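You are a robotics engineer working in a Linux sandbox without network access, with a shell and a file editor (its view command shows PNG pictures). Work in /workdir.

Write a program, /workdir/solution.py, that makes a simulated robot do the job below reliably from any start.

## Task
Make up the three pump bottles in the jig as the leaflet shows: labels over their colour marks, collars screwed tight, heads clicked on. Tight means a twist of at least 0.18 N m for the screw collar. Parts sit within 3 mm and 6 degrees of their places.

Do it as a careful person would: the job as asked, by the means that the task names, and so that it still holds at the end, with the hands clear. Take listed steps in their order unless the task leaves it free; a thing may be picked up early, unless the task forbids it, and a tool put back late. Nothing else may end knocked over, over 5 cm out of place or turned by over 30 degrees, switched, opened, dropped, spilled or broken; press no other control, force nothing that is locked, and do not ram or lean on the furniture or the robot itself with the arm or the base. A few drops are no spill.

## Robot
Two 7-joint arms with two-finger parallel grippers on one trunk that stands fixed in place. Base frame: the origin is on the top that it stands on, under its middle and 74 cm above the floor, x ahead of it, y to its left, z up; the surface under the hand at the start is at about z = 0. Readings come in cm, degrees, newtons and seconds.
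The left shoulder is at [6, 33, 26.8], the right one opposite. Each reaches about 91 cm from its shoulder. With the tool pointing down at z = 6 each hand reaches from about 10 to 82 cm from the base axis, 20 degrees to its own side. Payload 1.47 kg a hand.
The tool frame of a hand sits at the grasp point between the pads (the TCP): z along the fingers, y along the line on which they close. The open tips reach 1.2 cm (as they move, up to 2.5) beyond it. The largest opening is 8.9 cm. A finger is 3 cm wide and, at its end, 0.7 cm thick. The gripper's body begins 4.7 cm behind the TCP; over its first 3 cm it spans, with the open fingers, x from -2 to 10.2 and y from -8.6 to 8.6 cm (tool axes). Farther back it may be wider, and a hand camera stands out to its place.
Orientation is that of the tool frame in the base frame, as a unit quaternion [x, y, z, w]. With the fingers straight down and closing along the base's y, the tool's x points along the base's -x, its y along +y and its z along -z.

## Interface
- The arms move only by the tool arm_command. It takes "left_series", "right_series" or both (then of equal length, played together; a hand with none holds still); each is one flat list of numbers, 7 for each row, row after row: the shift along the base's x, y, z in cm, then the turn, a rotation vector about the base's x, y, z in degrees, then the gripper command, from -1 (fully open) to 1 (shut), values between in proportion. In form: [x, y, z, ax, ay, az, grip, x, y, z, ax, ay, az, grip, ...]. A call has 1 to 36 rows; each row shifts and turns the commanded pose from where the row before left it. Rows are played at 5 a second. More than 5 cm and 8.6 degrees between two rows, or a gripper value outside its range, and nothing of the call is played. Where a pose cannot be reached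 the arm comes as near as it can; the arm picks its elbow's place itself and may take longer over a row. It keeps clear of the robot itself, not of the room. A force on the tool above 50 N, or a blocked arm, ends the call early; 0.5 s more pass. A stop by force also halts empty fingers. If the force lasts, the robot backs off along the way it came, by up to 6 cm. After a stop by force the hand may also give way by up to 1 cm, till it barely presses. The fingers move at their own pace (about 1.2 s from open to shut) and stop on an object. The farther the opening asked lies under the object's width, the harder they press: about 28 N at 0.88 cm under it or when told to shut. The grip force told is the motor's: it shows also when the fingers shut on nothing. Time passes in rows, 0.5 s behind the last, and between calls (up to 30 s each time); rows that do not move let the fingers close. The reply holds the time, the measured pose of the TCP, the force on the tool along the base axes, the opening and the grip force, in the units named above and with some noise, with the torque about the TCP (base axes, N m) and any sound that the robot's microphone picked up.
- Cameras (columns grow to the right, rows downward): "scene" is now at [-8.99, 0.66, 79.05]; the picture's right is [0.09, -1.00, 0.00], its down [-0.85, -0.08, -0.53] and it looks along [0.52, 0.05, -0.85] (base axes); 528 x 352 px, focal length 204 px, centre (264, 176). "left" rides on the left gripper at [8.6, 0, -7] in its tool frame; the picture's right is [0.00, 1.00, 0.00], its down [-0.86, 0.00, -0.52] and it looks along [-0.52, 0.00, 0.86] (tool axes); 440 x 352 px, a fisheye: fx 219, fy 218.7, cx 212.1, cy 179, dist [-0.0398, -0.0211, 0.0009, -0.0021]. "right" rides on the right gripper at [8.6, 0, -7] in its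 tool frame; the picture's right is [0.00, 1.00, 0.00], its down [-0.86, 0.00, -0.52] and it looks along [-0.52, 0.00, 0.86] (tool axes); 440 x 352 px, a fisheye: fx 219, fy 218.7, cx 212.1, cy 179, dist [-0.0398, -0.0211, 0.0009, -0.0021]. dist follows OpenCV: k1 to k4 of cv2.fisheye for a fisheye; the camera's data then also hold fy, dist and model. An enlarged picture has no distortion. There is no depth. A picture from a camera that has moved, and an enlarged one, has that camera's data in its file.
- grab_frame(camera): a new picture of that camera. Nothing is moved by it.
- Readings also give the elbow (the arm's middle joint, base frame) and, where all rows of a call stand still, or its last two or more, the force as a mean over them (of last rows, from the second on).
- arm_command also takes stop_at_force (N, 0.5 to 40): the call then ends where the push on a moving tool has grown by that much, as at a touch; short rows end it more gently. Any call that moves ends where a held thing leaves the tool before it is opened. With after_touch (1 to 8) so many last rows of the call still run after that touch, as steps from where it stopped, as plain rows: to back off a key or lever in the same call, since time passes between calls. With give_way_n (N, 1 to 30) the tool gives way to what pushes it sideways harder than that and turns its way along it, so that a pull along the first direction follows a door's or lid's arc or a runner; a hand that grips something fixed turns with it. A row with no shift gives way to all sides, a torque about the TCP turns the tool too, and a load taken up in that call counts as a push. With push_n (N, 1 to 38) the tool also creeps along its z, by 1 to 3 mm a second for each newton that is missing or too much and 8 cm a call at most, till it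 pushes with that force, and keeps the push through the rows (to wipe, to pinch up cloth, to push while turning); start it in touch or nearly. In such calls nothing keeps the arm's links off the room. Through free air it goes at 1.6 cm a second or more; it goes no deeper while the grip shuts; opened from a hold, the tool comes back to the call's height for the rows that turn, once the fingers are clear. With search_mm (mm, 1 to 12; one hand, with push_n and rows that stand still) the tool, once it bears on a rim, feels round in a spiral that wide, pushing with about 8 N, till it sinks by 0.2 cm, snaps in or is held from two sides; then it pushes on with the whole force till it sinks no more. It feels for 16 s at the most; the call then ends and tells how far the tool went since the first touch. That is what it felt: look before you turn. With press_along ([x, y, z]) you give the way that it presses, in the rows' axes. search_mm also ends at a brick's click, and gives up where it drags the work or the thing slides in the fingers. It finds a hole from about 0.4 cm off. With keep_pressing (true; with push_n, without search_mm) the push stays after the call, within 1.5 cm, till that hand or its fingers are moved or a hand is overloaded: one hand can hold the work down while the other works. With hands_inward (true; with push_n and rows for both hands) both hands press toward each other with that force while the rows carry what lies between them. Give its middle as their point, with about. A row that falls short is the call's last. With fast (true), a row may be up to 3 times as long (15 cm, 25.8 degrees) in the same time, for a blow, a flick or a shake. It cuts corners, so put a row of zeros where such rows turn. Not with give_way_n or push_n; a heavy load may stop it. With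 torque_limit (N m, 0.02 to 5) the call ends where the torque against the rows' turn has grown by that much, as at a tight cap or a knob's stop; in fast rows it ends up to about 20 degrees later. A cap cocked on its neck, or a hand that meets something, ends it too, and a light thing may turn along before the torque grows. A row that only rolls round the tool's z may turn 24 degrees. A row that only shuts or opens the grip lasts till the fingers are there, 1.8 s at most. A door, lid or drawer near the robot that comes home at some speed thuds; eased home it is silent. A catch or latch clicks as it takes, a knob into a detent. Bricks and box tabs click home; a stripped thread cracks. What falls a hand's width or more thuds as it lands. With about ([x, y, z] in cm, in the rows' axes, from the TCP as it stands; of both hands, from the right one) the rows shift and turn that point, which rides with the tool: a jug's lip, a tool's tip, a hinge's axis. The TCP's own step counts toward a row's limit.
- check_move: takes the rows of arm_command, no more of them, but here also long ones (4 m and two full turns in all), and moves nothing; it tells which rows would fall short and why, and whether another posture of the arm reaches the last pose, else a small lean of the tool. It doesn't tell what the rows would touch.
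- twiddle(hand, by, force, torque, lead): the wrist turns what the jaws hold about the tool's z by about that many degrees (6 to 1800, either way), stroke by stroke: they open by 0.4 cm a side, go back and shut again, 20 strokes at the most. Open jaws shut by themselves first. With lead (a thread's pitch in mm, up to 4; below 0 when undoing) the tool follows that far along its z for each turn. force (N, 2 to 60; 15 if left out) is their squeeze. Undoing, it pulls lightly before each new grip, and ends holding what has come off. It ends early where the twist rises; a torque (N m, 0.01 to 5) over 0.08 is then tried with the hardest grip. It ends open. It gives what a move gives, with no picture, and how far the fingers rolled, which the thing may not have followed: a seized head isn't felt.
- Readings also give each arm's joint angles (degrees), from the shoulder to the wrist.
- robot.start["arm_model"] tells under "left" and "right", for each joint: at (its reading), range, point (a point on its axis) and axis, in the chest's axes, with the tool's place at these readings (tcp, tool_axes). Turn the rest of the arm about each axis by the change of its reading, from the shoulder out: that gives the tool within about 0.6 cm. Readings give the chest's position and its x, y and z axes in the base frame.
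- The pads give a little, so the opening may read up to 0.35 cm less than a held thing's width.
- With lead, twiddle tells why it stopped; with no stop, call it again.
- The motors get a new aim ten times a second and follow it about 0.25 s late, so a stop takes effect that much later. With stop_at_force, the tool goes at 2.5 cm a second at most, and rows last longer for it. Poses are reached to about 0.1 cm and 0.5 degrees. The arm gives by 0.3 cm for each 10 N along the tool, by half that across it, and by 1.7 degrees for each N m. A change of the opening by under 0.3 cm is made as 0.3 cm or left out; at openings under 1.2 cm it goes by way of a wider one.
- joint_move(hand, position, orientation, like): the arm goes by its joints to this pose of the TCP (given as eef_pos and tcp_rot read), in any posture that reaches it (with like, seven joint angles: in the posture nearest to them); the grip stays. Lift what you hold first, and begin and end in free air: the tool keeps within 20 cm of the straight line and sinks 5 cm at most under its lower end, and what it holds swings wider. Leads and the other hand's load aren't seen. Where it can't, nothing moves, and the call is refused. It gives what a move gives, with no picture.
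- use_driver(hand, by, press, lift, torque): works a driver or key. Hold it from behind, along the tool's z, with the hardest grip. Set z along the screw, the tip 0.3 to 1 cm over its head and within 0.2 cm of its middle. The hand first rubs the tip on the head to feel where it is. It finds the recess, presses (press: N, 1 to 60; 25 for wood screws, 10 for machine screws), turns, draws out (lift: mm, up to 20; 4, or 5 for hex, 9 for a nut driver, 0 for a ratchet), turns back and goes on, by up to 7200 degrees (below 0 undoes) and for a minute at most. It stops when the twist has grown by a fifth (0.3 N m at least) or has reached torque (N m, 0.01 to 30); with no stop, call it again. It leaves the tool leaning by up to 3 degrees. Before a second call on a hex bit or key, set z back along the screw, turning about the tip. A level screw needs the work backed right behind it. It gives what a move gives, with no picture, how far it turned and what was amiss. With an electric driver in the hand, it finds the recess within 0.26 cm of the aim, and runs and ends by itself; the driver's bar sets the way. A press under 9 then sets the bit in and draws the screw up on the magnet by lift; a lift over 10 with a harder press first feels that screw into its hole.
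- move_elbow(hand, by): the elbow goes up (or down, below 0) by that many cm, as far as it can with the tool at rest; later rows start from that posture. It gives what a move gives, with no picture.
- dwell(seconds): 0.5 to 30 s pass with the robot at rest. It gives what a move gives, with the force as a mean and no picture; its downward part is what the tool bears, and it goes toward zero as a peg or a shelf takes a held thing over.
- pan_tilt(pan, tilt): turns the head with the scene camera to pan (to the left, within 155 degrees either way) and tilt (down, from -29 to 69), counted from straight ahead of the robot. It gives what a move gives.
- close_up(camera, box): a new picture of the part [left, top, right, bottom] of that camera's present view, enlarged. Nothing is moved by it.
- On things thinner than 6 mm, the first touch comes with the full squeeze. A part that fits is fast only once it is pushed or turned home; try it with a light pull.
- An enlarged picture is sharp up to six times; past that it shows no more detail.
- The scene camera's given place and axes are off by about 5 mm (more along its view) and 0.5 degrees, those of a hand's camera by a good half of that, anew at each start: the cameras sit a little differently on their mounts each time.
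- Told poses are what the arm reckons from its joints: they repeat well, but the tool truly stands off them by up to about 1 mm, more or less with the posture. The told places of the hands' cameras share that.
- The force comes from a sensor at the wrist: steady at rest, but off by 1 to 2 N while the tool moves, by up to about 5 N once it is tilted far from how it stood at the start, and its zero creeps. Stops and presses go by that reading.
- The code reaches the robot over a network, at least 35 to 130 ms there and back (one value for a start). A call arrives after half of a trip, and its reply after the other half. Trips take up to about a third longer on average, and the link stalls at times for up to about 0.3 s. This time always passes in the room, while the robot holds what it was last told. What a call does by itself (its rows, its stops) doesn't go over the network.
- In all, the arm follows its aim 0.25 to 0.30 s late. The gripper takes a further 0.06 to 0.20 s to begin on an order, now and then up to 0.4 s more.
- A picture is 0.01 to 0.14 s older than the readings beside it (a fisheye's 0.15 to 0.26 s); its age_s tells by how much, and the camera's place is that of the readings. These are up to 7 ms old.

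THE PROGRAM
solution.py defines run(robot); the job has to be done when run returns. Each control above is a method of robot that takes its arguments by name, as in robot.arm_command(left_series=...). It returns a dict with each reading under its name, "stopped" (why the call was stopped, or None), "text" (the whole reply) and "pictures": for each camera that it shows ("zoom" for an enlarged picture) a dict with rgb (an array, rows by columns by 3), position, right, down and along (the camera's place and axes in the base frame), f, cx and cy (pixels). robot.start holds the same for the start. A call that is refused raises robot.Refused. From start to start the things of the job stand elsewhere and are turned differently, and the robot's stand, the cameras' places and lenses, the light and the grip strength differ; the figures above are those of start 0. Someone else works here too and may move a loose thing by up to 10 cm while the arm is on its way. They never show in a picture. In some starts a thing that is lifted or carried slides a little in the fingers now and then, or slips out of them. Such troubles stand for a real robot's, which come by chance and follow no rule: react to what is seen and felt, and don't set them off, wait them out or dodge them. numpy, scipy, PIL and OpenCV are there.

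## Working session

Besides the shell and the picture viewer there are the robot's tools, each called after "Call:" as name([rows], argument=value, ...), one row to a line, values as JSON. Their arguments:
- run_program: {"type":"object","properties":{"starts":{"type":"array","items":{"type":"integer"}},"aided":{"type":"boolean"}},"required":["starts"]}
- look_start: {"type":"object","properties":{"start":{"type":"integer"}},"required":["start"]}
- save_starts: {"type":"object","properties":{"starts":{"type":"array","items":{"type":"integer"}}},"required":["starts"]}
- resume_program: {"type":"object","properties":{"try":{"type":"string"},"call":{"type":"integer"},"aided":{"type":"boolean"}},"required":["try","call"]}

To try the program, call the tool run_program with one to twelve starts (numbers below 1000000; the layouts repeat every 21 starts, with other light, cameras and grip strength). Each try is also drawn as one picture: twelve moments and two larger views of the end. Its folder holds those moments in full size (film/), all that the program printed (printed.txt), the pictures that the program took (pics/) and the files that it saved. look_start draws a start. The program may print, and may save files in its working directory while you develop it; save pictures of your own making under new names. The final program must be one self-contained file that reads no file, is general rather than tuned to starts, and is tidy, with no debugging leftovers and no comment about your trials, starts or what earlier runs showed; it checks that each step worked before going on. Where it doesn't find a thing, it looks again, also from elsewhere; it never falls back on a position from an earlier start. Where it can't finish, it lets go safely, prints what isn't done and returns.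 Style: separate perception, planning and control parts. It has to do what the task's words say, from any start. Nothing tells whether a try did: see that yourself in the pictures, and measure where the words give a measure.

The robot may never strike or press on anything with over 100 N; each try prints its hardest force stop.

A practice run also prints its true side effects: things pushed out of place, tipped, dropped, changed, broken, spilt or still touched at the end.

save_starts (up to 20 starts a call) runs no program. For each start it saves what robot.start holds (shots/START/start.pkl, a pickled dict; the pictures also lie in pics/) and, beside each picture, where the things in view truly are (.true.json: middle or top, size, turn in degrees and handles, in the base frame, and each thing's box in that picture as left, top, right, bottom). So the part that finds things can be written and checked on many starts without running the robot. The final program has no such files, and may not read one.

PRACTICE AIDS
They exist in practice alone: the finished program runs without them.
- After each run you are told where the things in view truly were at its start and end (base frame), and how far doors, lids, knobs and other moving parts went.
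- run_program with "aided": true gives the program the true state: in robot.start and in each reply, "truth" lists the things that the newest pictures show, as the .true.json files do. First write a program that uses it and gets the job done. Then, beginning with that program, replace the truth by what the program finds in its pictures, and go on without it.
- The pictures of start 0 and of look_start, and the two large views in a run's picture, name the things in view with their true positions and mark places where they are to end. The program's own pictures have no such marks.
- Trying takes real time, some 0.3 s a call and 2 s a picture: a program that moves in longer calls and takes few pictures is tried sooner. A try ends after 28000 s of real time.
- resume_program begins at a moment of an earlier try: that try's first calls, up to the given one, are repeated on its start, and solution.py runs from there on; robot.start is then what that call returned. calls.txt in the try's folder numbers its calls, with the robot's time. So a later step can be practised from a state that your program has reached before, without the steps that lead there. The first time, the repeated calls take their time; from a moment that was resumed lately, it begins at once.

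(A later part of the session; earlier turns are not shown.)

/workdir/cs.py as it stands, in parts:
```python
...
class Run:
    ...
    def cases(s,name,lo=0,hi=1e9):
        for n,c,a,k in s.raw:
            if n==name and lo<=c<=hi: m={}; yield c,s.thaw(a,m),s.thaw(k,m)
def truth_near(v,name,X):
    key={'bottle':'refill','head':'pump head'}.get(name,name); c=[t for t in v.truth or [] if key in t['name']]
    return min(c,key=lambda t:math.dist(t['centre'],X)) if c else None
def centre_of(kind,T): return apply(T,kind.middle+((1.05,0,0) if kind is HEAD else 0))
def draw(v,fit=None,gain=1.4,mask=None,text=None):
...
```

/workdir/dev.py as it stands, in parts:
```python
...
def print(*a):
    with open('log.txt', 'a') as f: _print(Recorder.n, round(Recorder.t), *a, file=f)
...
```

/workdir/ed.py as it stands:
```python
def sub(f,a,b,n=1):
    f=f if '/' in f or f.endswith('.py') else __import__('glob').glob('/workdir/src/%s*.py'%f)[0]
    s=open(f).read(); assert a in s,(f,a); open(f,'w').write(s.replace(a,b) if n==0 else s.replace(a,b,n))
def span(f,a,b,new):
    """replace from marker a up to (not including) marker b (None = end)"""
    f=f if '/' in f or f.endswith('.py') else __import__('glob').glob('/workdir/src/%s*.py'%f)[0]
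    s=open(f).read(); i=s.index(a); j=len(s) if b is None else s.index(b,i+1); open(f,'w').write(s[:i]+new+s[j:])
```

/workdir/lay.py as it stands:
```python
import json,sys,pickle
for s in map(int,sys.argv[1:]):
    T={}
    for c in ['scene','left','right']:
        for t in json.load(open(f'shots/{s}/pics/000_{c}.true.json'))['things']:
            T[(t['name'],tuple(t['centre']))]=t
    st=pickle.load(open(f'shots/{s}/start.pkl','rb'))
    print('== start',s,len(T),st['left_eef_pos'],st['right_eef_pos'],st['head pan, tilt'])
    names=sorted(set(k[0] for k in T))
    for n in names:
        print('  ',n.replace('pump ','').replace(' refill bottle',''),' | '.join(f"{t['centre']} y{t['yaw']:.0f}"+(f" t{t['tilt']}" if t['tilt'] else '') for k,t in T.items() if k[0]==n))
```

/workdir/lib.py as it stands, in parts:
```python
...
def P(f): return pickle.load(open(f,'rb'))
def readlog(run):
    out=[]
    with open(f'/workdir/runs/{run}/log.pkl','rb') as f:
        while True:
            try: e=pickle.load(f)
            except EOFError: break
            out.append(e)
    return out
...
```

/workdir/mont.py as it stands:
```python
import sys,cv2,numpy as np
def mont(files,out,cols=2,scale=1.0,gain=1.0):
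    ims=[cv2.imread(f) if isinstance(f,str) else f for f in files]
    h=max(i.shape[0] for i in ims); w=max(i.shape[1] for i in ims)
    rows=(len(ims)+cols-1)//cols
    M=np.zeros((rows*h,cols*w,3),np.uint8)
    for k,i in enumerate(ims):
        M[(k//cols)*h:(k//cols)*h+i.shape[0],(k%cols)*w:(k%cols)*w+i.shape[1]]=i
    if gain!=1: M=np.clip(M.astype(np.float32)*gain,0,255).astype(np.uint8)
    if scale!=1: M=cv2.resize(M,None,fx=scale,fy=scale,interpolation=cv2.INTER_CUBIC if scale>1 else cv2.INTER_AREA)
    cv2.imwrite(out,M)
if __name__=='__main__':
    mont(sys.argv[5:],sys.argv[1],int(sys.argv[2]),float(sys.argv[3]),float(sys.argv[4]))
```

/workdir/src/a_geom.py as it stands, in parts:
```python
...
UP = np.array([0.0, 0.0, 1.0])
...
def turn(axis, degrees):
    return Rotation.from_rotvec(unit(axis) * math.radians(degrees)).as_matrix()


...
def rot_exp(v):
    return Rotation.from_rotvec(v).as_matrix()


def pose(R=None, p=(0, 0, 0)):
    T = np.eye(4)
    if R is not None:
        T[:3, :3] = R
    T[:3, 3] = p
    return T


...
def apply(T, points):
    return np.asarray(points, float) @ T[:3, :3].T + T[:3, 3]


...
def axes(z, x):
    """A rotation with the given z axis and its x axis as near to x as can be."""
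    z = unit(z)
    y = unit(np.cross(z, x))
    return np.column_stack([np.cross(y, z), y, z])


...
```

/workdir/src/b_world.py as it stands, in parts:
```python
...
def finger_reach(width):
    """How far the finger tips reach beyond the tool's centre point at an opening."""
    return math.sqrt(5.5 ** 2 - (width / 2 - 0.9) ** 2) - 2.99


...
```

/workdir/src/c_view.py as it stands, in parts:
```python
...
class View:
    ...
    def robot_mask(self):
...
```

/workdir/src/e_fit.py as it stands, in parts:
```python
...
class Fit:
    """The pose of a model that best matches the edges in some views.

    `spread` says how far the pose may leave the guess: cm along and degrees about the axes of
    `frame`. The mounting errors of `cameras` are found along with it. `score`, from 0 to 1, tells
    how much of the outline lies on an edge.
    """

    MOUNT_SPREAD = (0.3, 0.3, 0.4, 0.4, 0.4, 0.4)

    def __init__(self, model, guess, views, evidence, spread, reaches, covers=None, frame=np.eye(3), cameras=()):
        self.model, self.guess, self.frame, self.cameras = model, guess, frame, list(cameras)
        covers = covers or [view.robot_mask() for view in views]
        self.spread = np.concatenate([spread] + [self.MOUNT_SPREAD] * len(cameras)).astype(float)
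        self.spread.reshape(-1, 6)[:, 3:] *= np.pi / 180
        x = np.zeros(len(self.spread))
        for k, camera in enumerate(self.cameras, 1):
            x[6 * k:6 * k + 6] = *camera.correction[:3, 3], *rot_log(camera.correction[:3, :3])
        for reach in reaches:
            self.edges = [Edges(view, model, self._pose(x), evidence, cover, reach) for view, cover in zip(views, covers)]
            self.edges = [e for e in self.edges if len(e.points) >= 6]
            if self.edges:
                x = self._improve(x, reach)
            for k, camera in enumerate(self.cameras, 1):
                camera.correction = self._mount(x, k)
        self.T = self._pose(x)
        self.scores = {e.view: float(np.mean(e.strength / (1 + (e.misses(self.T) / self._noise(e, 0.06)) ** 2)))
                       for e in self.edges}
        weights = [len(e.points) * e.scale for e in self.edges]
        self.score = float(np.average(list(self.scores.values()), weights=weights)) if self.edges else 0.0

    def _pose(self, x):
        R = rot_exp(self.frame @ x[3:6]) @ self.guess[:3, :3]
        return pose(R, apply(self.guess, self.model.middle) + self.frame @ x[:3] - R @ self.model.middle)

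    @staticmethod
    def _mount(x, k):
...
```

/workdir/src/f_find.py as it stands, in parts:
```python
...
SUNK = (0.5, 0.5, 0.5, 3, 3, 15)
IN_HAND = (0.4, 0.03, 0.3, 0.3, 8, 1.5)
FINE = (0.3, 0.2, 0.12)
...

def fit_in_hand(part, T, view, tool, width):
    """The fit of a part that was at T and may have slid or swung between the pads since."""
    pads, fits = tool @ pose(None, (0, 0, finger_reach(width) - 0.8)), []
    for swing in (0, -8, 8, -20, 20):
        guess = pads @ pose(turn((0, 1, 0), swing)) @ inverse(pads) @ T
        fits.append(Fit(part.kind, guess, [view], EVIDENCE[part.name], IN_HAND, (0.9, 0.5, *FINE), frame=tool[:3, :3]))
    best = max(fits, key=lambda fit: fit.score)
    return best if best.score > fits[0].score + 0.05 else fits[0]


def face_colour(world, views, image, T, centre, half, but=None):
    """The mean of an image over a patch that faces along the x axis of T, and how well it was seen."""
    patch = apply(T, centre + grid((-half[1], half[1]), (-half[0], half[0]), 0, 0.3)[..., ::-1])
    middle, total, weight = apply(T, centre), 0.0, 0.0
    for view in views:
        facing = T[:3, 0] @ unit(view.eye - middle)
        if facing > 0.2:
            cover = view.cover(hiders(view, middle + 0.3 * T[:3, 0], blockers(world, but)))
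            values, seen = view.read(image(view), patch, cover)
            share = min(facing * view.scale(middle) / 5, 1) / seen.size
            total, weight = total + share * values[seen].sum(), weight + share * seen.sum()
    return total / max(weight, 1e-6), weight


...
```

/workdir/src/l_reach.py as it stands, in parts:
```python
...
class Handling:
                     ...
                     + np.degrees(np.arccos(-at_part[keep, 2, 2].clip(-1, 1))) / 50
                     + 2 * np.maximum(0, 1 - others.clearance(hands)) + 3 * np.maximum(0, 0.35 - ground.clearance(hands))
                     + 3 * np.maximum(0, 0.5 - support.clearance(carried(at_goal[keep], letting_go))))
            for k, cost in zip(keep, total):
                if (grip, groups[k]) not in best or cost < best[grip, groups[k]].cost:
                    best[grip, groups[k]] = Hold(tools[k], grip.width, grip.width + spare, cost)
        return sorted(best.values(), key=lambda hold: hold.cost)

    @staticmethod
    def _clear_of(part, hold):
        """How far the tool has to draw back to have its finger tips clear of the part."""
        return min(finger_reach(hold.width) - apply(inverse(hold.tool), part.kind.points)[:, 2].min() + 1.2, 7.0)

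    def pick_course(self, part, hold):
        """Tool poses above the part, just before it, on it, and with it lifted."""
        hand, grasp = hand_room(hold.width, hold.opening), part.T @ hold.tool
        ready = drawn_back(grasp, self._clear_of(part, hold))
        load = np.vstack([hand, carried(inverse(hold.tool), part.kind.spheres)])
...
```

```bash
cd /workdir && for s in 39; do echo == $s; awk '/plan head/{f=1} f' runs/017_start$s/log.txt | grep -v "  press" | cut -c1-200 | head -70; done; python3 lay.py 18 4 8 13 19 2>&1 | grep -iE "head|^[0-9=]" | head -40
```

```text
== 39
532 933 plan head [ 45.13 -32.92   1.28] 90 right cost 11.0 w 2.5 pitch 90 stage
537 944 confirm head 0.6 [ 0.01 -0.03 -0.  ] 0.4 [ 45.14 -32.95   1.28]
544 952 grip head 2.5 2.52
547 955 in hand head 0.68 [ 0.07 -0.02 -0.01] [ 0.01 -1.42  0.98]
552 964 in hand head 0.66 [-0.01  0.02  0.04] [ 0.14 -1.94  1.73]
556 971 set down -0.06232838516706796
567 987 locate head (0.72, array([0.73, 0.7 ]), array([33.07, 30.39,  2.19]), 90)
567 987 plan head [32.94 29.15  2.19] 90 left cost 5.3 w 1.7 pitch 25 mount
572 1001 confirm head 0.71 [-0.04  0.08 -0.01] 1.2 [32.9  29.23  2.18]
579 1010 Setback: the hand met something on its way to the head.
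589 1026 candidate head 0.47 [33.06 30.37  2.18] None
595 1034 locate head (0.71, array([0.8 , 0.61]), array([33.08, 30.42,  2.18]), 90)
601 1043 locate head (0.55, array([0.54, 0.57]), array([33.1 , 30.42,  2.23]), 90)
601 1043 plan head [32.98 29.17  2.23] 90 left cost 4.8 w 1.7 pitch 25 mount
606 1053 confirm head 0.72 [-0.07  0.07 -0.02] 0.5 [32.91 29.24  2.21]
611 1059 grip head 1.66 2.52
614 1064 Setback: the fingers have not got the head as they should.
624 1079 candidate head 0.47 [33.01 30.43  2.18] None
630 1088 locate head (0.71, array([0.6 , 0.81]), array([33.02, 30.46,  2.21]), 90)
636 1097 locate head (0.53, array([0.54, 0.52]), array([33.03, 30.45,  2.24]), 90)
636 1097 plan head [32.9  29.2   2.24] 90 left cost 4.8 w 1.7 pitch 25 mount
641 1107 confirm head 0.7 [-0.09  0.09 -0.02] 0.3 [32.81 29.29  2.22]
652 1120 Setback: the hand met something on its way to the head.
662 1136 candidate head 0.48 [33.02 30.44  2.18] None
668 1144 locate head (0.7, array([0.59, 0.8 ]), array([33.05, 30.46,  2.22]), 90)
674 1153 locate head (0.53, array([0.52, 0.54]), array([33.07, 30.44,  2.22]), 90)
674 1153 plan head [32.94 29.2   2.22] 90 left cost 4.8 w 1.7 pitch 25 mount
679 1163 confirm head 0.7 [-0.09  0.07 -0.01] 0.4 [32.85 29.28  2.21]
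684 1170 grip head 1.66 2.52
687 1174 Setback: the fingers have not got the head as they should.
697 1190 candidate head 0.51 [32.94 30.44  2.18] None
703 1198 locate head (0.72, array([0.81, 0.62]), array([32.97, 30.46,  2.22]), 90)
703 1198 plan head [32.81 29.22  2.22] 90 left cost 5.2 w 1.7 pitch 25 mount
708 1210 confirm head 0.63 [-0.05  0.05 -0.01] 0.9 [32.76 29.28  2.21]
715 1220 Setback: the hand met something on its way to the head.
725 1236 candidate head 0.53 [33.01 30.44  2.18] None
731 1244 locate head (0.68, array([0.53, 0.8 ]), array([33.02, 30.5 ,  2.19]), 90)
731 1244 plan head [32.87 29.26  2.19] 90 left cost 5.2 w 1.7 pitch 25 mount
736 1257 confirm head 0.7 [-0.04  0.04 -0.01] 0.6 [32.83 29.3   2.18]
745 1267 grip head 1.66 2.52
748 1271 Setback: the fingers have not got the head as they should.
758 1287 candidate head 0.5 [32.86 30.51  2.18] None
764 1295 locate head (0.7, array([0.59, 0.8 ]), array([32.9 , 30.54,  2.2 ]), 90)
764 1295 plan head [32.73 29.31  2.19] 90 left cost 5.2 w 1.7 pitch 25 mount
769 1307 confirm head 0.33 [ 0.15 -0.1   0.  ] 0.8 [32.89 29.21  2.2 ]
776 1317 Setback: the hand met something on its way to the head.
786 1332 candidate head 0.55 [32.88 30.48  2.18] None
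792 1341 locate head (0.72, array([0.64, 0.79]), array([32.9 , 30.51,  2.16]), 90)
792 1341 plan head [32.7  29.27  2.16] 90 left cost 5.2 w 1.7 pitch 25 mount
797 1353 confirm head 0.6 [-0.05  0.05 -0.  ] 1.0 [32.65 29.32  2.15]
804 1362 Setback: the hand met something on its way to the head.
814 1378 candidate head 0.5 [32.92 30.49  2.18] None
820 1386 locate head (0.73, array([0.82, 0.63]), array([32.91, 30.49,  2.2 ]), 90)
820 1386 plan head [32.7  29.26  2.2 ] 90 left cost 5.2 w 1.7 pitch 25 mount
825 1399 confirm head 0.62 [-0.04  0.08 -0.01] 1.0 [32.66 29.35  2.19]
832 1408 Setback: the hand met something on its way to the head.
842 1424 candidate head 0.48 [32.95 30.48  2.18] None
848 1432 locate head (0.72, array([0.77, 0.66]), array([32.92, 30.49,  2.18]), 90)
854 1441 locate head (0.58, array([0.56, 0.6 ]), array([32.94, 30.48,  2.23]), 90)
854 1441 plan head [32.71 29.25  2.23] 90 left cost 4.8 w 1.7 pitch 25 mount
860 1452 confirm head 0.59 [-0.05  0.1  -0.01] 1.0 [32.66 29.35  2.22]
865 1459 grip head 1.66 2.56
868 1463 Setback: the fingers have not got the head as they should.
878 1479 candidate head 0.47 [32.79 30.52  2.18] None
884 1487 locate head (0.72, array([0.67, 0.76]), array([32.81, 30.52,  2.18]), 90)
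890 1496 locate head (0.55, array([0.56, 0.54]), array([32.83, 30.52,  2.24]), 90)
890 1496 plan head [32.59 29.29  2.24] 90 left cost 4.8 w 1.7 pitch 25 mount
896 1507 confirm head 0.62 [-0.04  0.13 -0.01] 0.7 [32.55 29.42  2.23]
901 1514 grip head 1.66 2.56
904 1518 Setback: the fingers have not got the head as they should.
== start 18 15 [40.21, 22.93, 26.4] [38.23, -8.77, 31.9] [9.5, 57.8]
   head [29.7, -20.7, 2.2] y-3 | [46.5, -33.6, 1.0] y23 t90 | [50.0, -10.7, 2.2] y32
== start 4 15 [38.64, 6.34, 31.32] [49.2, -34.09, 26.52] [2.4, 61.5]
   head [15.7, -4.9, 1.3] y47 t180 | [24.4, -36.4, 2.2] y-10 | [37.9, -31.3, 2.2] y-139
== start 8 15 [45.56, -8.12, 26.36] [43.4, -47.25, 35.2] [-11.8, 59.4]
   head [44.8, -37.9, 2.2] y-125 | [41.0, -53.9, 1.3] y-95 | [15.4, -27.1, 1.3] y95 t180
== start 13 15 [36.07, 15.27, 35.68] [37.37, -11.75, 35.0] [-10.4, 59.7]
   head [32.9, -47.2, 1.3] y160 t180 | [45.0, -35.0, 2.2] y-148 | [26.2, -34.9, 2.2] y-103
== start 19 15 [39.28, 24.37, 27.12] [37.79, -10.24, 31.78] [-5.9, 60.2]
   head [31.5, -39.7, 2.2] y-67 | [47.5, -25.4, 2.2] y-177 | [15.7, -5.1, 1.3] y131 t180
```

```bash
cd /workdir && grep -l push_n exp*.py runs/0*/solution.py 2>/dev/null | head; grep -n push_n exp*.py | cut -c1-220; cat exp9.py; tail -40 runs/022_start20/printed.txt | cut -c1-200
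```

```text
exp4.py
runs/009_start17/solution.py
runs/018_start23/solution.py
exp4.py:8:    x.rec(robot.arm_command(right_series=[0,0,0,0,0,0,1]*5,push_n=8,search_mm=3)); info(x,R);side('a4',[39,-14,14],8)
class Click(Exception): pass
def run(robot):
    x=X(robot); h='left'; x.g[h]=g=1; Z=(0,0,0); ab=dict(about=[0,0,-2.44]); F=lambda:np.array(x.r[h+'_force'])
    def do(rows,**kw):
        x.rec(robot.arm_command(**{h+'_series':[float(v) for r in list(rows)+[Z,Z] for v in (*(*r,0,0,0)[:6],g)]},**ab))
        print('  ',x.r[h+'_eef_pos'],F(),np.degrees(x.T(h)[:2,2]).round(1),x.r.get('heard') or '',end='')
        if x.r.get('heard'): raise Click
    def lateral():
        for k in range(4): do([(*np.clip(F()[:2]*.06,-.15,.15),0)])
    def upright():
        for k in range(2): do([(0,0,0,*np.degrees(np.cross(x.T(h)[:3,2],-UP)))])
    def roll(): do([(0,0,0,0,0,5)]*2+[(0,0,0,0,0,-5)]*4+[(0,0,0,0,0,5)]*2)
    def more(): do([(0,0,-.18)]*3)
    def attempt(steps):
        try:
            for f in steps: print('\n'+f.__name__,end=''); f()
        except Click: pass
        print()
    T=x.T(h); attempt([lateral,upright,lateral,roll,more,lateral,upright,roll])
    x.move(h,shifted(x.T(h),(0,0,5))); T1=pose(DOWN(bearing(T[:3,0])),(39.05,4.42,21.6)); x.move(h,shifted(T1,(0,0,2))); x.move(h,T1); x.move(h,shifted(T1,(0,0,-1.5)),step=.2,stop_at_force=3)
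    attempt([more,more,more,roll,upright,lateral,more,roll,upright,lateral]); x.move(h,shifted(x.T(h),(0,0,5)))

lateral   [38.98, -3.96, 20.81] [-0.3  0.3 22. ] [ 0.8 -1.2]    [38.98, -3.96, 20.81] [-0.6  0.6 21.8] [ 0.8 -1.2]    [38.93, -3.93, 20.81] [ 0.9 -0.3 21.5] [ 0.9 -1.2]    [38.95, -3.95, 20.8] [-0.1  
upright   [39.0, -4.02, 20.81] [ 0.1  0.3 21.8] [-0.1  0.1]    [39.0, -4.02, 20.81] [ 0.3  0.3 22. ] [-0.1  0.1] 
lateral   [39.0, -4.02, 20.81] [ 0.1  0.3 22. ] [-0.1  0.1]    [39.0, -4.01, 20.81] [ 0.  -0.3 21.8] [-0.1  0.1]    [39.0, -4.01, 20.81] [ 0.3  0.  21.7] [-0.1  0.1]    [39.0, -4.01, 20.81] [-0.1 -0.4
roll   [38.97, -3.96, 20.67] [ 0.4 -1.2 20.1] [0. 0.] 
more   [39.05, -4.05, 20.69] [-2.   1.7 28.3] [ 0.2 -0. ] 
lateral   [39.01, -4.01, 20.69] [-0.2  0.5 27.4] [ 0.2 -0.1]    [39.0, -4.0, 20.69] [-0.2  0.2 27.3] [ 0.4 -0.2]    [39.0, -4.0, 20.68] [-0.2  0.  27.1] [ 0.4 -0.2]    [39.0, -4.0, 20.68] [-0.1 -0.3 2
upright   [39.03, -3.96, 20.69] [ 0.2 -0.5 27.1] [-0.2 -0.1]    [39.01, -3.96, 20.69] [ 0.3 -0.3 27.1] [0.3 0. ] 
roll   [38.98, -3.93, 20.52] [-0.2 -0.9 23.8] [-0.  -0.2] snap
move left 1484.3 err [1.91 1.53] q [ 44.8   4.5   3.5 109.8  -0.2  67.2 -71.7] dq [-0.33  0.67  0.35  1.85 -0.12 -0.94  0.26] F [0.5, 0.5, 0.5] None
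move left 1488.1 err [0.73 0.26] q [ 40.5  -4.8   0.5 125.7  -0.1  59.3 -78.9] dq [-0.04 -0.36  0.19 -0.87 -0.13  1.43  0.27] F [0.1, 0.4, 0.8] stopped in row 7 (left hand): the force on the tool chan

more   [39.08, 4.38, 20.82] [-0.9  1.2  8.2] [ 0.4 -0.4] 
more   [39.18, 4.28, 20.61] [-1.3  2.5 14.5] [ 0.4 -0.5] 
more   [39.25, 4.25, 20.44] [-3.   3.2 19.1] [ 0.6 -0.7] snap
move left 1494.0 err [1.29 0.58] q [ 40.1  -7.1   0.7 122.4   0.3  64.3 -79.4] dq [-0.18  0.23  0.24  1.57  0.02 -1.31 -0.03] F [0.1, -0.2, -0.1] None
```

```bash
cd /workdir && cat t21.py; python3 t21.py head runs/017_start* 2>&1 | cut -c1-260 | head -50; cat runs/021_start23/printed.txt | cut -c1-220 | head -40
```

```text
import sys,re
kind=sys.argv[1]
for run in sys.argv[2:]:
    out=[]
    for l in open(f'runs/{run}/log.txt'):
        w=l.split()
        if len(w)<4: continue
        if w[2]=='plan' and kind in l: out.append('\n  %s plan %s: '%(w[0],l.split(']')[1].strip()))
        elif w[2]=='fit' and kind in l:
            m=re.search(r'\] (\d+) (-?[\d.]+) ',l); out.append(('|' if m[1]=='3' else '/')+m[2].lstrip('0'))
        elif w[2]==kind and w[3]=='touch': out.append(' touch %.2f'%float(w[4]))
        elif 'thud' in l and out: out.append(' THUD')
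        elif 'snap' in l and '##' in l: out.append(' snap')
    print(run[4:],''.join(out)[:900])
Traceback (most recent call last):
  File "/workdir/t21.py", line 5, in <module>
    for l in open(f'runs/{run}/log.txt'):
             ~~~~^^^^^^^^^^^^^^^^^^^^^^^
FileNotFoundError: [Errno 2] No such file or directory: 'runs/runs/017_start20/log.txt'
grip right 4.7 4.72 0.0 998.0
grip right 2.1 3.11 25.3 1001.8
[68.0] [0.05, 0.03, 0.01]
tighten ['-2:0.04', '-4:0.10', '-5:0.17', '-7:0.43', '-9:0.51', '-11:0.52'] [64.0]
loosen ['-8:0.01', '-4:-0.11', '-1:-0.39', '3:-0.30', '8:-0.19', '12:-0.07', '16:0.00', '20:0.01', '24:0.00', '28:-0.02', '32:0.01', '36:0.00', '40:-0.01', '44:0.00', '48:0.00', '52:0.00'] [123.0]
tighten ['48:0.01', '44:0.02', '40:0.02', '36:0.01', '32:0.02', '28:0.01', '24:0.02', '20:0.02', '16:0.01', '12:0.02', '8:0.08', '4:0.20', '1:0.31', '-3:0.42', '-7:0.53', '-11:0.52', '-15:0.48', '-19:0.43'] [63.0]
```

```bash
cd /workdir && python3 t21.py head $(cd runs; ls -d 017_start*) 2>&1 | cut -c1-260 | head -60; python3 - <<'EOF'
from lib import *
log=[e for e in readlog('017_start22') if e[0]=='twiddle']
for e in log[:3]: print(e[1], [l[:300] for l in e[2]['text'].split('\n') if not l.startswith(('left','right','chest','head'))])
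EOF
```

```text
start20 
  656 plan 0 right cost 1.0 w 2.6 pitch 0 mount: |.67/.17 touch 0.03 snap
  715 plan 0 right cost 0.6 w 2.6 pitch 0 mount: |.49/.35 touch 0.21
  778 plan 0 left cost 1.4 w 2.6 pitch 0 mount: |.47/.24 touch 0.27 touch 0.01 touch 0.01 touch 0.03 snap touch 0.03 snap
start22 
  543 plan 0 right cost 0.6 w 2.6 pitch 0 mount: |.55/.27 touch 0.26 snap
  610 plan 0 right cost 1.7 w 2.6 pitch 0 mount: |.72/.21 touch 0.12 snap
  672 plan 0 right cost 1.7 w 2.6 pitch 0 mount: |.49/.31 touch 0.16 snap
start23 
  532 plan 0 left cost 0.9 w 2.6 pitch 0 mount: |.56/.48|.57/.48|.63/.5|.53/.49|.6/.49|.67/.45|.68/.69|.72/.73|.71/.71|.72/.72|.7/.72|.71/.7|.73/.72|.73/.72|.7/.7|.73/.72|.7/.69|.71/.71|.72/.72|.55/.42|.71/.69|.5/.4 THUD
  789 plan 180 left cost 5.8 w 1.7 pitch 180 stage: 
  821 plan 180 right cost 8.0 w 1.7 pitch 90 mount: 
start24 
  546 plan 0 right cost 0.7 w 2.6 pitch 0 mount: |.64/.62|.68/.68|.66/.65|.65/.42|.58/.46|.89/.63|.95/.96|.96/.95|.95/.98|.8/.78|.82/.82|.79/.79|.67/.43|.6/.45|.57/.44|.78/.79|.8/.8|.77/.77|.77/.78|.65/.43|.6/.55|.55/.53|.62/.61|.62/.62|.61/.63|.61/.62|.56/.54
  935 plan 90 left cost 4.4 w 1.7 pitch 55 mount: 
  996 plan 90 left cost 4.3 w 1.7 pitch 55 mount: 
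  1037 plan 90 left cost 4.4 w 1.7 pitch 55 mount: 
  1095 plan 90 left cost 4.4 w 1.7 pitch 55 mount: 
  1153 plan 90 left cost 4.4 w 1.7 pitch 55 mount: 
  1190 plan 90 left cost 4.3 w 1.7 pitch 55 mount: 
  1229 plan 90 left cost 4.3 w 1.7 pitch 55 mount: 
start25 
  569 plan 180 left cost 5.8 w 1.7 pitch 180 stage: 
  602 plan 180 left cost 7.4 w 1.7 pitch 90 mount: 
start26 
  615 plan 0 right cost 0.7 w 2.6 pitch 0 mount: |.33 touch 0.39 snap
  672 plan 0 right cost 0.9 w 2.6 pitch 0 mount: |.41/.3 touch 0.63 THUD
  756 plan 0 right cost 2.1 w 2.6 pitch 0 mount: |.44/.26 touch 0.12 snap
  848 plan 180 left cost 8.9 w 1.7 pitch 162 stage: 
  885 plan 180 left cost 5.4 w 1.7 pitch 180 stage: 
  918 plan 180 left cost 7.9 w 1.7 pitch 90 mount: 
start29 
  609 plan 180 left cost 7.0 w 1.7 pitch 162 stage: 
  619 plan 180 left cost 7.0 w 1.7 pitch 162 stage: 
  655 plan 180 right cost 7.9 w 1.7 pitch 90 mount: 
start33 
  533 plan 0 left cost 3.1 w 2.6 pitch 0 mount: |.4 touch 0.49 snap
  603 plan 0 right cost 1.5 w 2.6 pitch 0 mount: 
  629 plan 0 left cost 0.9 w 2.6 pitch 0 mount: |.39 touch 0.36
  704 plan 0 right cost 1.4 w 2.6 pitch 0 mount: |.48/.27 touch 0.18 snap touch 0.08 snap
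start34 
  658 plan 180 right cost 6.5 w 1.7 pitch 145 stage: 
  695 plan 180 left cost 8.2 w 1.7 pitch 90 mount: 
start39 
  532 plan 90 right cost 11.0 w 2.5 pitch 90 stage: 
  567 plan 90 left cost 5.3 w 1.7 pitch 25 mount: 
  601 plan 90 left cost 4.8 w 1.7 pitch 25 mount: 
  636 plan 90 left cost 4.8 w 1.7 pitch 25 mount: 
  674 plan 90 left cost 4.8 w 1.7 pitch 25 mount: 
  703 plan 90 left cost 5.2 w 1.7 pitch 25 mount: 
  731 plan 90 left cost 5.2 w 1.7 pitch 25 mount: 
  764 plan 90 left cost 5.2 w 1.7 pitch 25 mount: 
  792 plan 90 left cost 5.2 w 1.7 pitch 25 mount: 
  820 plan 90 left cost 5.2 w 1.7 pitch 25 mount: 
  854 plan 90 left cost 4.8 w 1.7 pitch 25 mount: 
  890 plan 90 left cost 4.8 w 1.7 pitch 25 mount: 
  926 plan 90 left cost 4.8 w 1.7 pitch 25 mount: 
start40 
  532 plan 180 left cost 5.7 w 1.7 pitch 180 stage: 
  564 plan 180 right cost 8.5 w 2.6 pitch 90 mount: 
{'hand': 'left', 'by': 720, 'force': 20, 'torque': 0.3, 'lead': 3.0} ['time: 601.0', 'fingers rolled: 720.0', 'strokes: 5']
{'hand': 'left', 'by': 720, 'force': 20, 'torque': 0.3, 'lead': 3.0} ['time: 626.9', 'fingers rolled: 165.0', 'strokes: 3', 'stopped: the twist at the wrist rose to the torque asked for']
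{'hand': 'right', 'by': 720, 'force': 20, 'torque': 0.3, 'lead': 3.0} ['time: 755.4', 'fingers rolled: 720.0', 'strokes: 6']
```

```bash
cd /workdir && cat t16.py; python3 t16.py 017_start20 017_start26 017_start34 2>&1 | cut -c1-200 | head -100
```

```text
# truth of held parts vs planned; prints only the notable ones
from cs import *
import collections
S=collections.defaultdict(list)
for run in sys.argv[1:]:
    R=Run(run); last=None
    for c,(part,T,v,tool,w),k in R.cases('fit_in_hand'):
        t=truth_near(v,part.kind.name,centre_of(part.kind,T))
        if not t: continue
        e=(np.array(t['centre'])-centre_of(part.kind,T))@tool[:3,:3]; dt=t['tilt']-angle(T[:3,2],UP); dy=wrap(t['yaw']-90-bearing(T[:3,0]),part.kind.symmetry or 1)
        key=(part.name,tuple(e.round(1)))
        if np.abs(e).max()>.17 or abs(dt)>2.5:
            if key!=last: print(run[4:],c,part.name,'err',e,'tilt %.0f d %.0f'%(t['tilt'],dt),'dyaw %.0f'%dy,'w',w,v.width)
        else: S[part.kind.name].append([*e,dt])
        last=key
for k,v in S.items(): print(k,len(v),np.mean(v,0),np.std(v,0))
start20 99 pink bottle err [-0.19 -0.07  0.05] tilt 90 d 0 dyaw 1 w 4.4 4.4
start20 671 head err [-0.11  0.13  0.18] tilt 1 d 1 dyaw -1 w 2.6 2.57
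start26 94 green bottle err [-1.17  0.    1.6 ] tilt 77 d -13 dyaw -0 w 4.4 4.39
start26 101 green bottle err [-1.11  0.03  1.62] tilt 13 d 13 dyaw 1 w 4.4 4.39
start26 275 blue bottle err [ 0.04 -0.09 -0.19] tilt 1 d 1 dyaw 0 w 4.4 4.39
start26 318 insert err [-0.19 -0.08 -0.04] tilt 1 d 1 dyaw -0 w 1.36 1.36
start26 493 collar err [ 0.03 -0.05 -0.3 ] tilt 0 d -0 dyaw 0 w 3.12 3.04
start34 152 pink bottle err [ 0.13 -0.02  0.3 ] tilt 0 d -0 dyaw 0 w 4.4 4.4
bottle 31 [-0.01 -0.01 -0.01 -0.05] [0.06 0.05 0.08 0.28]
insert 17 [0.02 0.01 0.02 0.67] [0.08 0.06 0.07 0.7 ]
collar 17 [ 0.02 -0.03 -0.01  0.05] [0.07 0.05 0.07 0.5 ]
head 33 [ 0.02 -0.05  0.   -0.34] [0.06 0.07 0.08 0.68]
```

```bash
cd /workdir && cat t15.py; cat > t26.py <<'EOF'
from cs import *
ims=[]
for run,calls in (('017_start26',(94,101,493,318)),('017_start34',(152,713)),('017_start20',(671,)),('017_start25',(584,619))):
    R=Run(run)
    for c,(part,T,v,tool,w),k in R.cases('fit_in_hand'):
        if c in calls:
            f=Fit(part.kind,T,[v],EVIDENCE[part.name],(.01,)*6,(.3,))
            ims.append(draw(v,f,1.2,v.robot_mask(),'%s %d %.2f'%(run[4:],c,f.score)))
mont(ims,'v/a.png',3)
EOF
python3 t26.py
```

```text
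from cs import *
ims=[]
for run,calls in (('016_start0',(102,308,429,477,528,600,671)),('016_start17',(334,338))):
    R=Run(run)
    for c,a,k in R.cases('fit_in_hand'):
        if c in calls:
            f=fit_in_hand(*a); v=a[2]; ims.append(draw(v,f,mask=v.robot_mask(),text='%d %.2f'%(c,f.score)))
mont(ims,'v/a.png',3)
```

View /workdir/v/a.png

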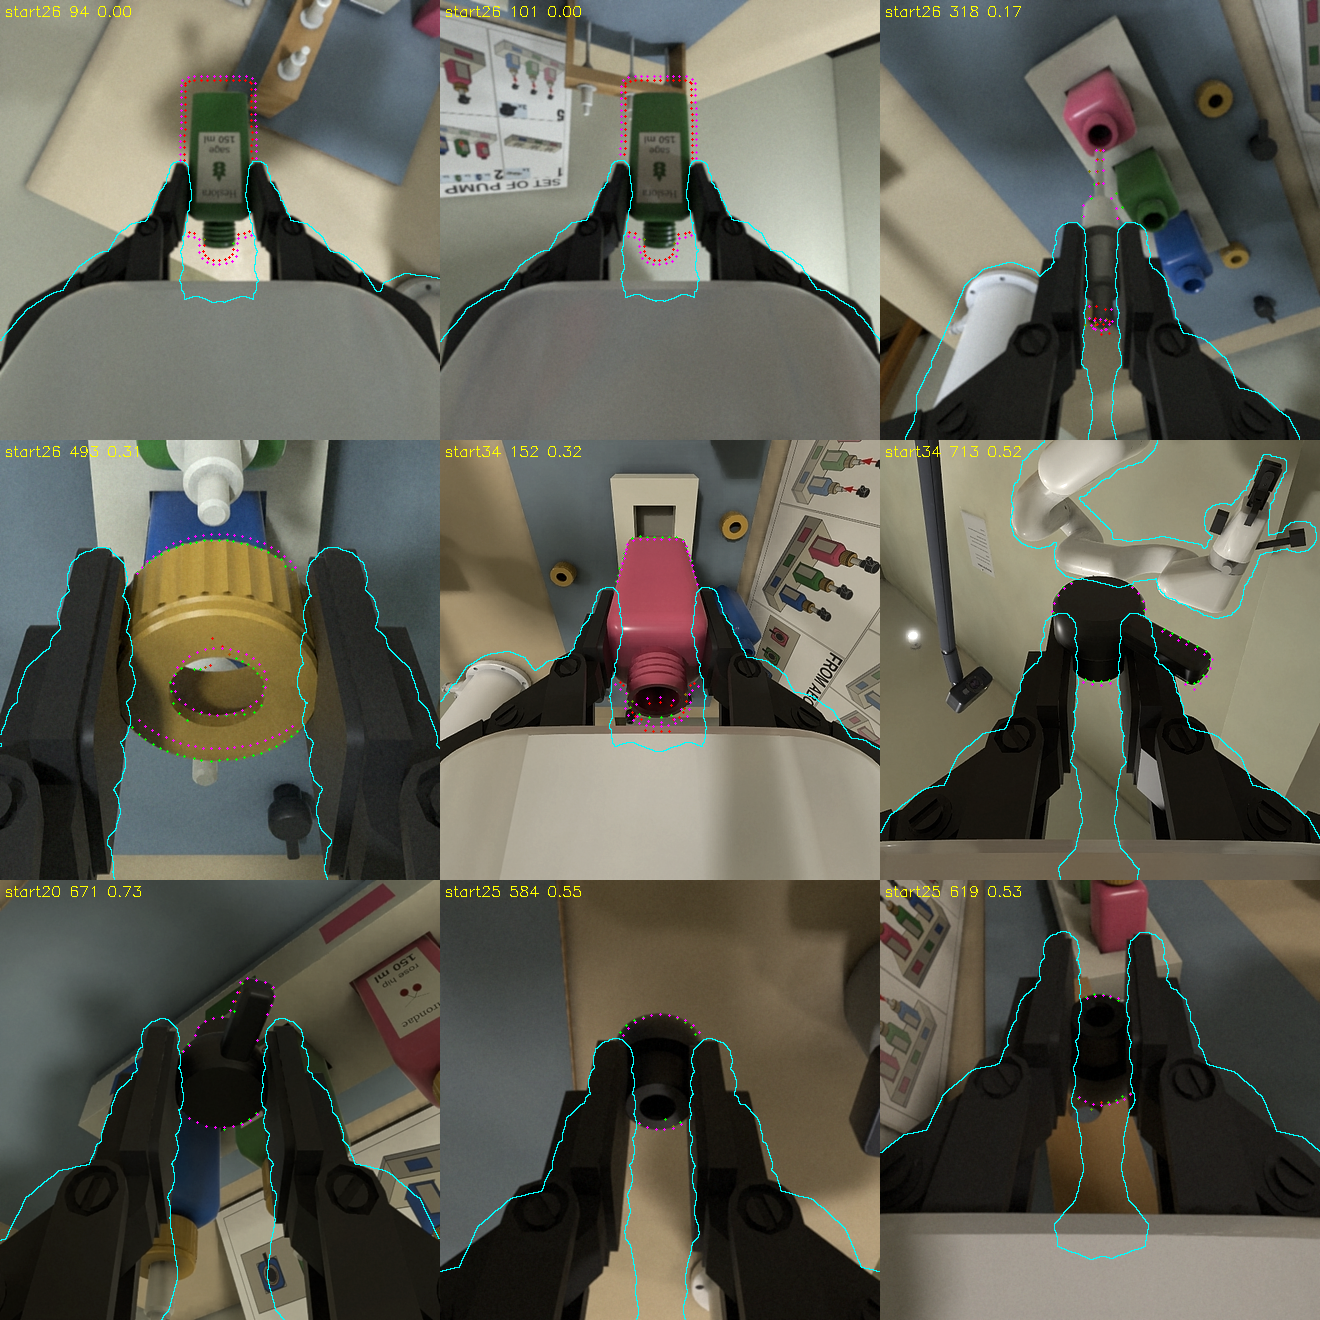

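```bash
cd /workdir && cp -r src src_017 && python3 - <<'EOF'
from ed import *
sub('e_','''    `spread` says how far the pose may leave the guess: cm along and degrees about the axes of
    `frame`. The mounting errors of `cameras` are found along with it. `score`, from 0 to 1, tells
    how much of the outline lies on an edge.''','''    `spread` says how far the pose may leave the guess: cm along and degrees about the axes of
    `frame`, turning about `pivot`. The mounting errors of `cameras` are found along with it.
    `score`, from 0 to 1, tells how much of the outline lies on an edge.''')
sub('e_','''frame=np.eye(3), cameras=()):
        self.model, self.guess, self.frame, self.cameras = model, guess, frame, list(cameras)
''','''frame=np.eye(3), pivot=None, cameras=()):
        self.guess, self.frame, self.cameras = guess, frame, list(cameras)
        self.pivot = apply(guess, model.middle) if pivot is None else pivot
''')
span('e_','    def _pose(self, x):','    @staticmethod\n    def _mount','''    def _pose(self, x):
        R = rot_exp(self.frame @ x[3:6])
        return pose(R, self.pivot + self.frame @ x[:3] - R @ self.pivot) @ self.guess

''')
span('f_','def fit_in_hand','def face_colour','''def fit_in_hand(part, T, view, tool, width):
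    """The pose of a held part: T, unless a view clearly shows that it has slid or swung between the pads."""
    kind, across = part.kind, tool[:3, 1]
    frame = axes(np.cross(across, np.cross(across, UP)) + 1e-3 * tool[:3, 2], np.cross(across, UP) + 1e-3 * tool[:3, 0])
    pads = apply(tool, (0, 0, finger_reach(width) - 0.8))

    def fit(slide, swing, spread, reaches):
        R = turn(across, swing)
        guess = pose(R, pads + slide * frame[:, 2] - R @ pads) @ T
        return Fit(kind, guess, [view], EVIDENCE[part.name], spread, reaches, frame=frame, pivot=pads)

    unmoved = fit(0, 0, UNMOVED, FINE)
    slides, swings = ((0, 0.7, 1.4), (0, -12, 12, -25, 25)) if kind.size > 4 else ((0, 0.5), (0,))
    moved = max((fit(slide, swing, SLIPPED, (0.7, 0.4, *FINE)) for slide in slides for swing in swings), key=lambda f: f.score)
    return unmoved, moved


''')
sub('f_','IN_HAND = (0.4, 0.03, 0.3, 0.3, 8, 1.5)','UNMOVED = (0.04, 0.04, 0.04, 0.3, 0.3, 0.3)\nSLIPPED = (0.1, 0.04, 0.4, 0.5, 5, 0.5)')
EOF
cat > t27.py <<'EOF'
# in-hand fit under synthetic slides
from cs import *
import collections
out=[]
for run in sys.argv[2:]:
    R=Run(run); seen=set()
    for c,(part,T,v,tool,w),k in R.cases('fit_in_hand'):
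        key=(part.name,tuple(tool[:3,3].round(0)))
        if key in seen: continue
        seen.add(key)
        t=truth_near(v,part.kind.name,centre_of(part.kind,T))
        if not t: continue
        e=np.array(t['centre'])-centre_of(part.kind,T); kind=part.kind
        pads=apply(tool,(0,0,finger_reach(w)-.8))
        for s,sw in [(0,0),(.3,0),(.6,0)]+([(1.2,0),(.5,10),(0,-6)] if kind.size>4 else []):
            Rr=turn(tool[:3,1],sw); A=pose(Rr,pads+s*UP-Rr@pads)@T
            a,b=fit_in_hand(part,A,v,tool,w); foot=kind.bottom*UP
            out.append((run,c,kind.name,s,sw,a.score,b.score,apply(b.T,foot)-apply(T,foot),apply(A,foot)-apply(T,foot),e))
pickle.dump(out,open(sys.argv[1],'wb'))
EOF
(python3 t27.py ih1.pkl 017_start{20,22,23,24,25,26} & python3 t27.py ih2.pkl 017_start{29,33,34,39,40,9}; wait)
cat > t28.py <<'EOF'
from lib import *
o=P('ih1.pkl')+P('ih2.pkl')
for kind in ('bottle','insert','collar','head'):
    for s,sw in sorted({(r[3],r[4]) for r in o if r[2]==kind}):
        rs=[r for r in o if r[2]==kind and (r[3],r[4])==(s,sw)]
        a=np.array([r[5] for r in rs]); b=np.array([r[6] for r in rs]); err=np.array([r[7] for r in rs]); h=np.hypot(*err[:,:2].T); z=np.abs(err[:,2])
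        acc=(b>a+.15)&(b>.33)
        print(kind,s,sw,len(rs),'null',np.percentile(a,(5,50,95)),'best',np.percentile(b,(5,50,95)),'acc %.2f'%acc.mean(),*(('h',np.percentile(h[acc],(50,90,100)),'z',np.percentile(z[acc],(50,90,100))) if acc.any() else ()))
for r in o:
    if r[3]==0 and r[4]==0 and r[6]>r[5]+.15 and r[6]>.33: print(r[0],r[1],r[2],'%.2f %.2f'%r[5:7],r[7],'truth',r[9])
EOF
python3 t28.py
```

```text
bottle 0 -6 95 null [0.15 0.24 0.47] best [0.38 0.55 0.83] acc 0.95 h [0.07 0.29 4.49] z [0.1  0.52 3.82]
bottle 0 0 95 null [0.27 0.46 0.75] best [0.37 0.55 0.83] acc 0.12 h [0.12 0.23 4.33] z [0.36 0.49 3.6 ]
bottle 0.3 0 95 null [0.13 0.31 0.44] best [0.4  0.57 0.83] acc 0.93 h [0.07 0.19 4.46] z [0.12 0.4  3.7 ]
bottle 0.5 10 95 null [0.02 0.07 0.23] best [0.38 0.57 0.82] acc 0.97 h [0.07 0.17 0.54] z [0.12 0.34 3.95]
bottle 0.6 0 95 null [0.07 0.22 0.31] best [0.4  0.57 0.83] acc 0.98 h [0.08 0.19 4.44] z [0.12 0.4  3.82]
bottle 1.2 0 95 null [0.02 0.24 0.39] best [0.37 0.57 0.83] acc 0.97 h [0.08 0.18 0.35] z [0.14 0.33 4.  ]
insert 0 -6 72 null [0.11 0.18 0.34] best [0.24 0.33 0.51] acc 0.31 h [0.25 0.54 0.88] z [0.11 0.28 0.31]
insert 0 0 72 null [0.17 0.29 0.46] best [0.23 0.33 0.5 ] acc 0.01 h [0.19 0.19 0.19] z [0.18 0.18 0.18]
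insert 0.3 0 72 null [0.16 0.23 0.37] best [0.23 0.33 0.51] acc 0.22 h [0.12 0.23 0.27] z [0.06 0.17 0.19]
insert 0.5 10 72 null [0.09 0.17 0.27] best [0.24 0.34 0.51] acc 0.46 h [0.19 0.42 0.65] z [0.12 0.37 0.41]
insert 0.6 0 72 null [0.13 0.2  0.34] best [0.23 0.34 0.52] acc 0.26 h [0.13 0.27 0.37] z [0.07 0.23 0.36]
insert 1.2 0 72 null [0.1  0.16 0.3 ] best [0.24 0.34 0.51] acc 0.44 h [0.18 0.48 2.08] z [0.1  0.35 1.25]
collar 0 0 72 null [0.53 0.73 0.84] best [0.36 0.75 0.86] acc 0.04 h [0.07 0.1  0.1 ] z [0.29 0.29 0.29]
collar 0.3 0 72 null [0.19 0.49 0.74] best [0.53 0.75 0.87] acc 0.89 h [0.06 0.09 0.12] z [0.03 0.09 0.13]
collar 0.6 0 72 null [0.01 0.11 0.22] best [0.55 0.75 0.87] acc 1.00 h [0.06 0.09 0.12] z [0.03 0.1  0.3 ]
head 0 0 57 null [0.49 0.69 0.84] best [0.5  0.73 0.86] acc 0.00
head 0.3 0 57 null [0.11 0.41 0.64] best [0.5  0.72 0.86] acc 0.91 h [0.04 0.09 0.12] z [0.04 0.12 0.16]
head 0.6 0 57 null [0.04 0.13 0.22] best [0.5  0.72 0.86] acc 0.98 h [0.04 0.09 0.12] z [0.05 0.11 0.15]
017_start20 99 bottle 0.77 0.92 [ 0.1  -0.05 -0.13] truth [ 0.1  -0.16 -0.1 ]
017_start23 130 bottle 0.42 0.58 [-0.08 -0.04 -0.3 ] truth [-0.04  0.08 -0.13]
017_start24 230 bottle 0.32 0.58 [ 0.   -0.05 -0.49] truth [-0.1  -0.01 -0.28]
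017_start25 86 bottle 0.46 0.65 [ 0.1  -0.15 -0.34] truth [-0.01 -0.03  0.09]
017_start25 526 collar 0.54 0.71 [-0.05  0.09 -0.06] truth [ 0.04 -0.08  0.05]
017_start26 94 bottle 0.00 0.44 [-0.09  0.16 -3.6 ] truth [-0.02  0.04 -1.98]
017_start26 101 bottle 0.00 0.37 [3.72 2.21 0.49] truth [ 1.68  1.01 -0.02]
017_start26 493 collar 0.53 0.86 [-0.04  0.05  0.29] truth [-0.05  0.03  0.3 ]
017_start33 178 bottle 0.29 0.51 [-0.01  0.12 -0.43] truth [-0.03  0.09 -0.08]
017_start34 152 bottle 0.33 0.65 [-0.02  0.03 -0.36] truth [-0.02  0.13 -0.3 ]
017_start39 166 bottle 0.22 0.57 [ 0.01  0.09 -0.43] truth [ 0.01  0.04 -0.29]
017_start40 338 insert 0.32 0.47 [ 0.18 -0.05 -0.18] truth [ 0.16  0.01 -0.14]
017_start9 95 bottle 0.38 0.56 [ 0.22  0.05 -0.29] truth [-0.06  0.13 -0.02]
017_start9 158 bottle 0.35 0.57 [ 0.01  0.22 -0.22] truth [-0.05 -0.01 -0.12]
017_start9 476 collar 0.55 0.81 [-0.04 -0.01  0.29] truth [-0.02 -0.04  0.27]
```

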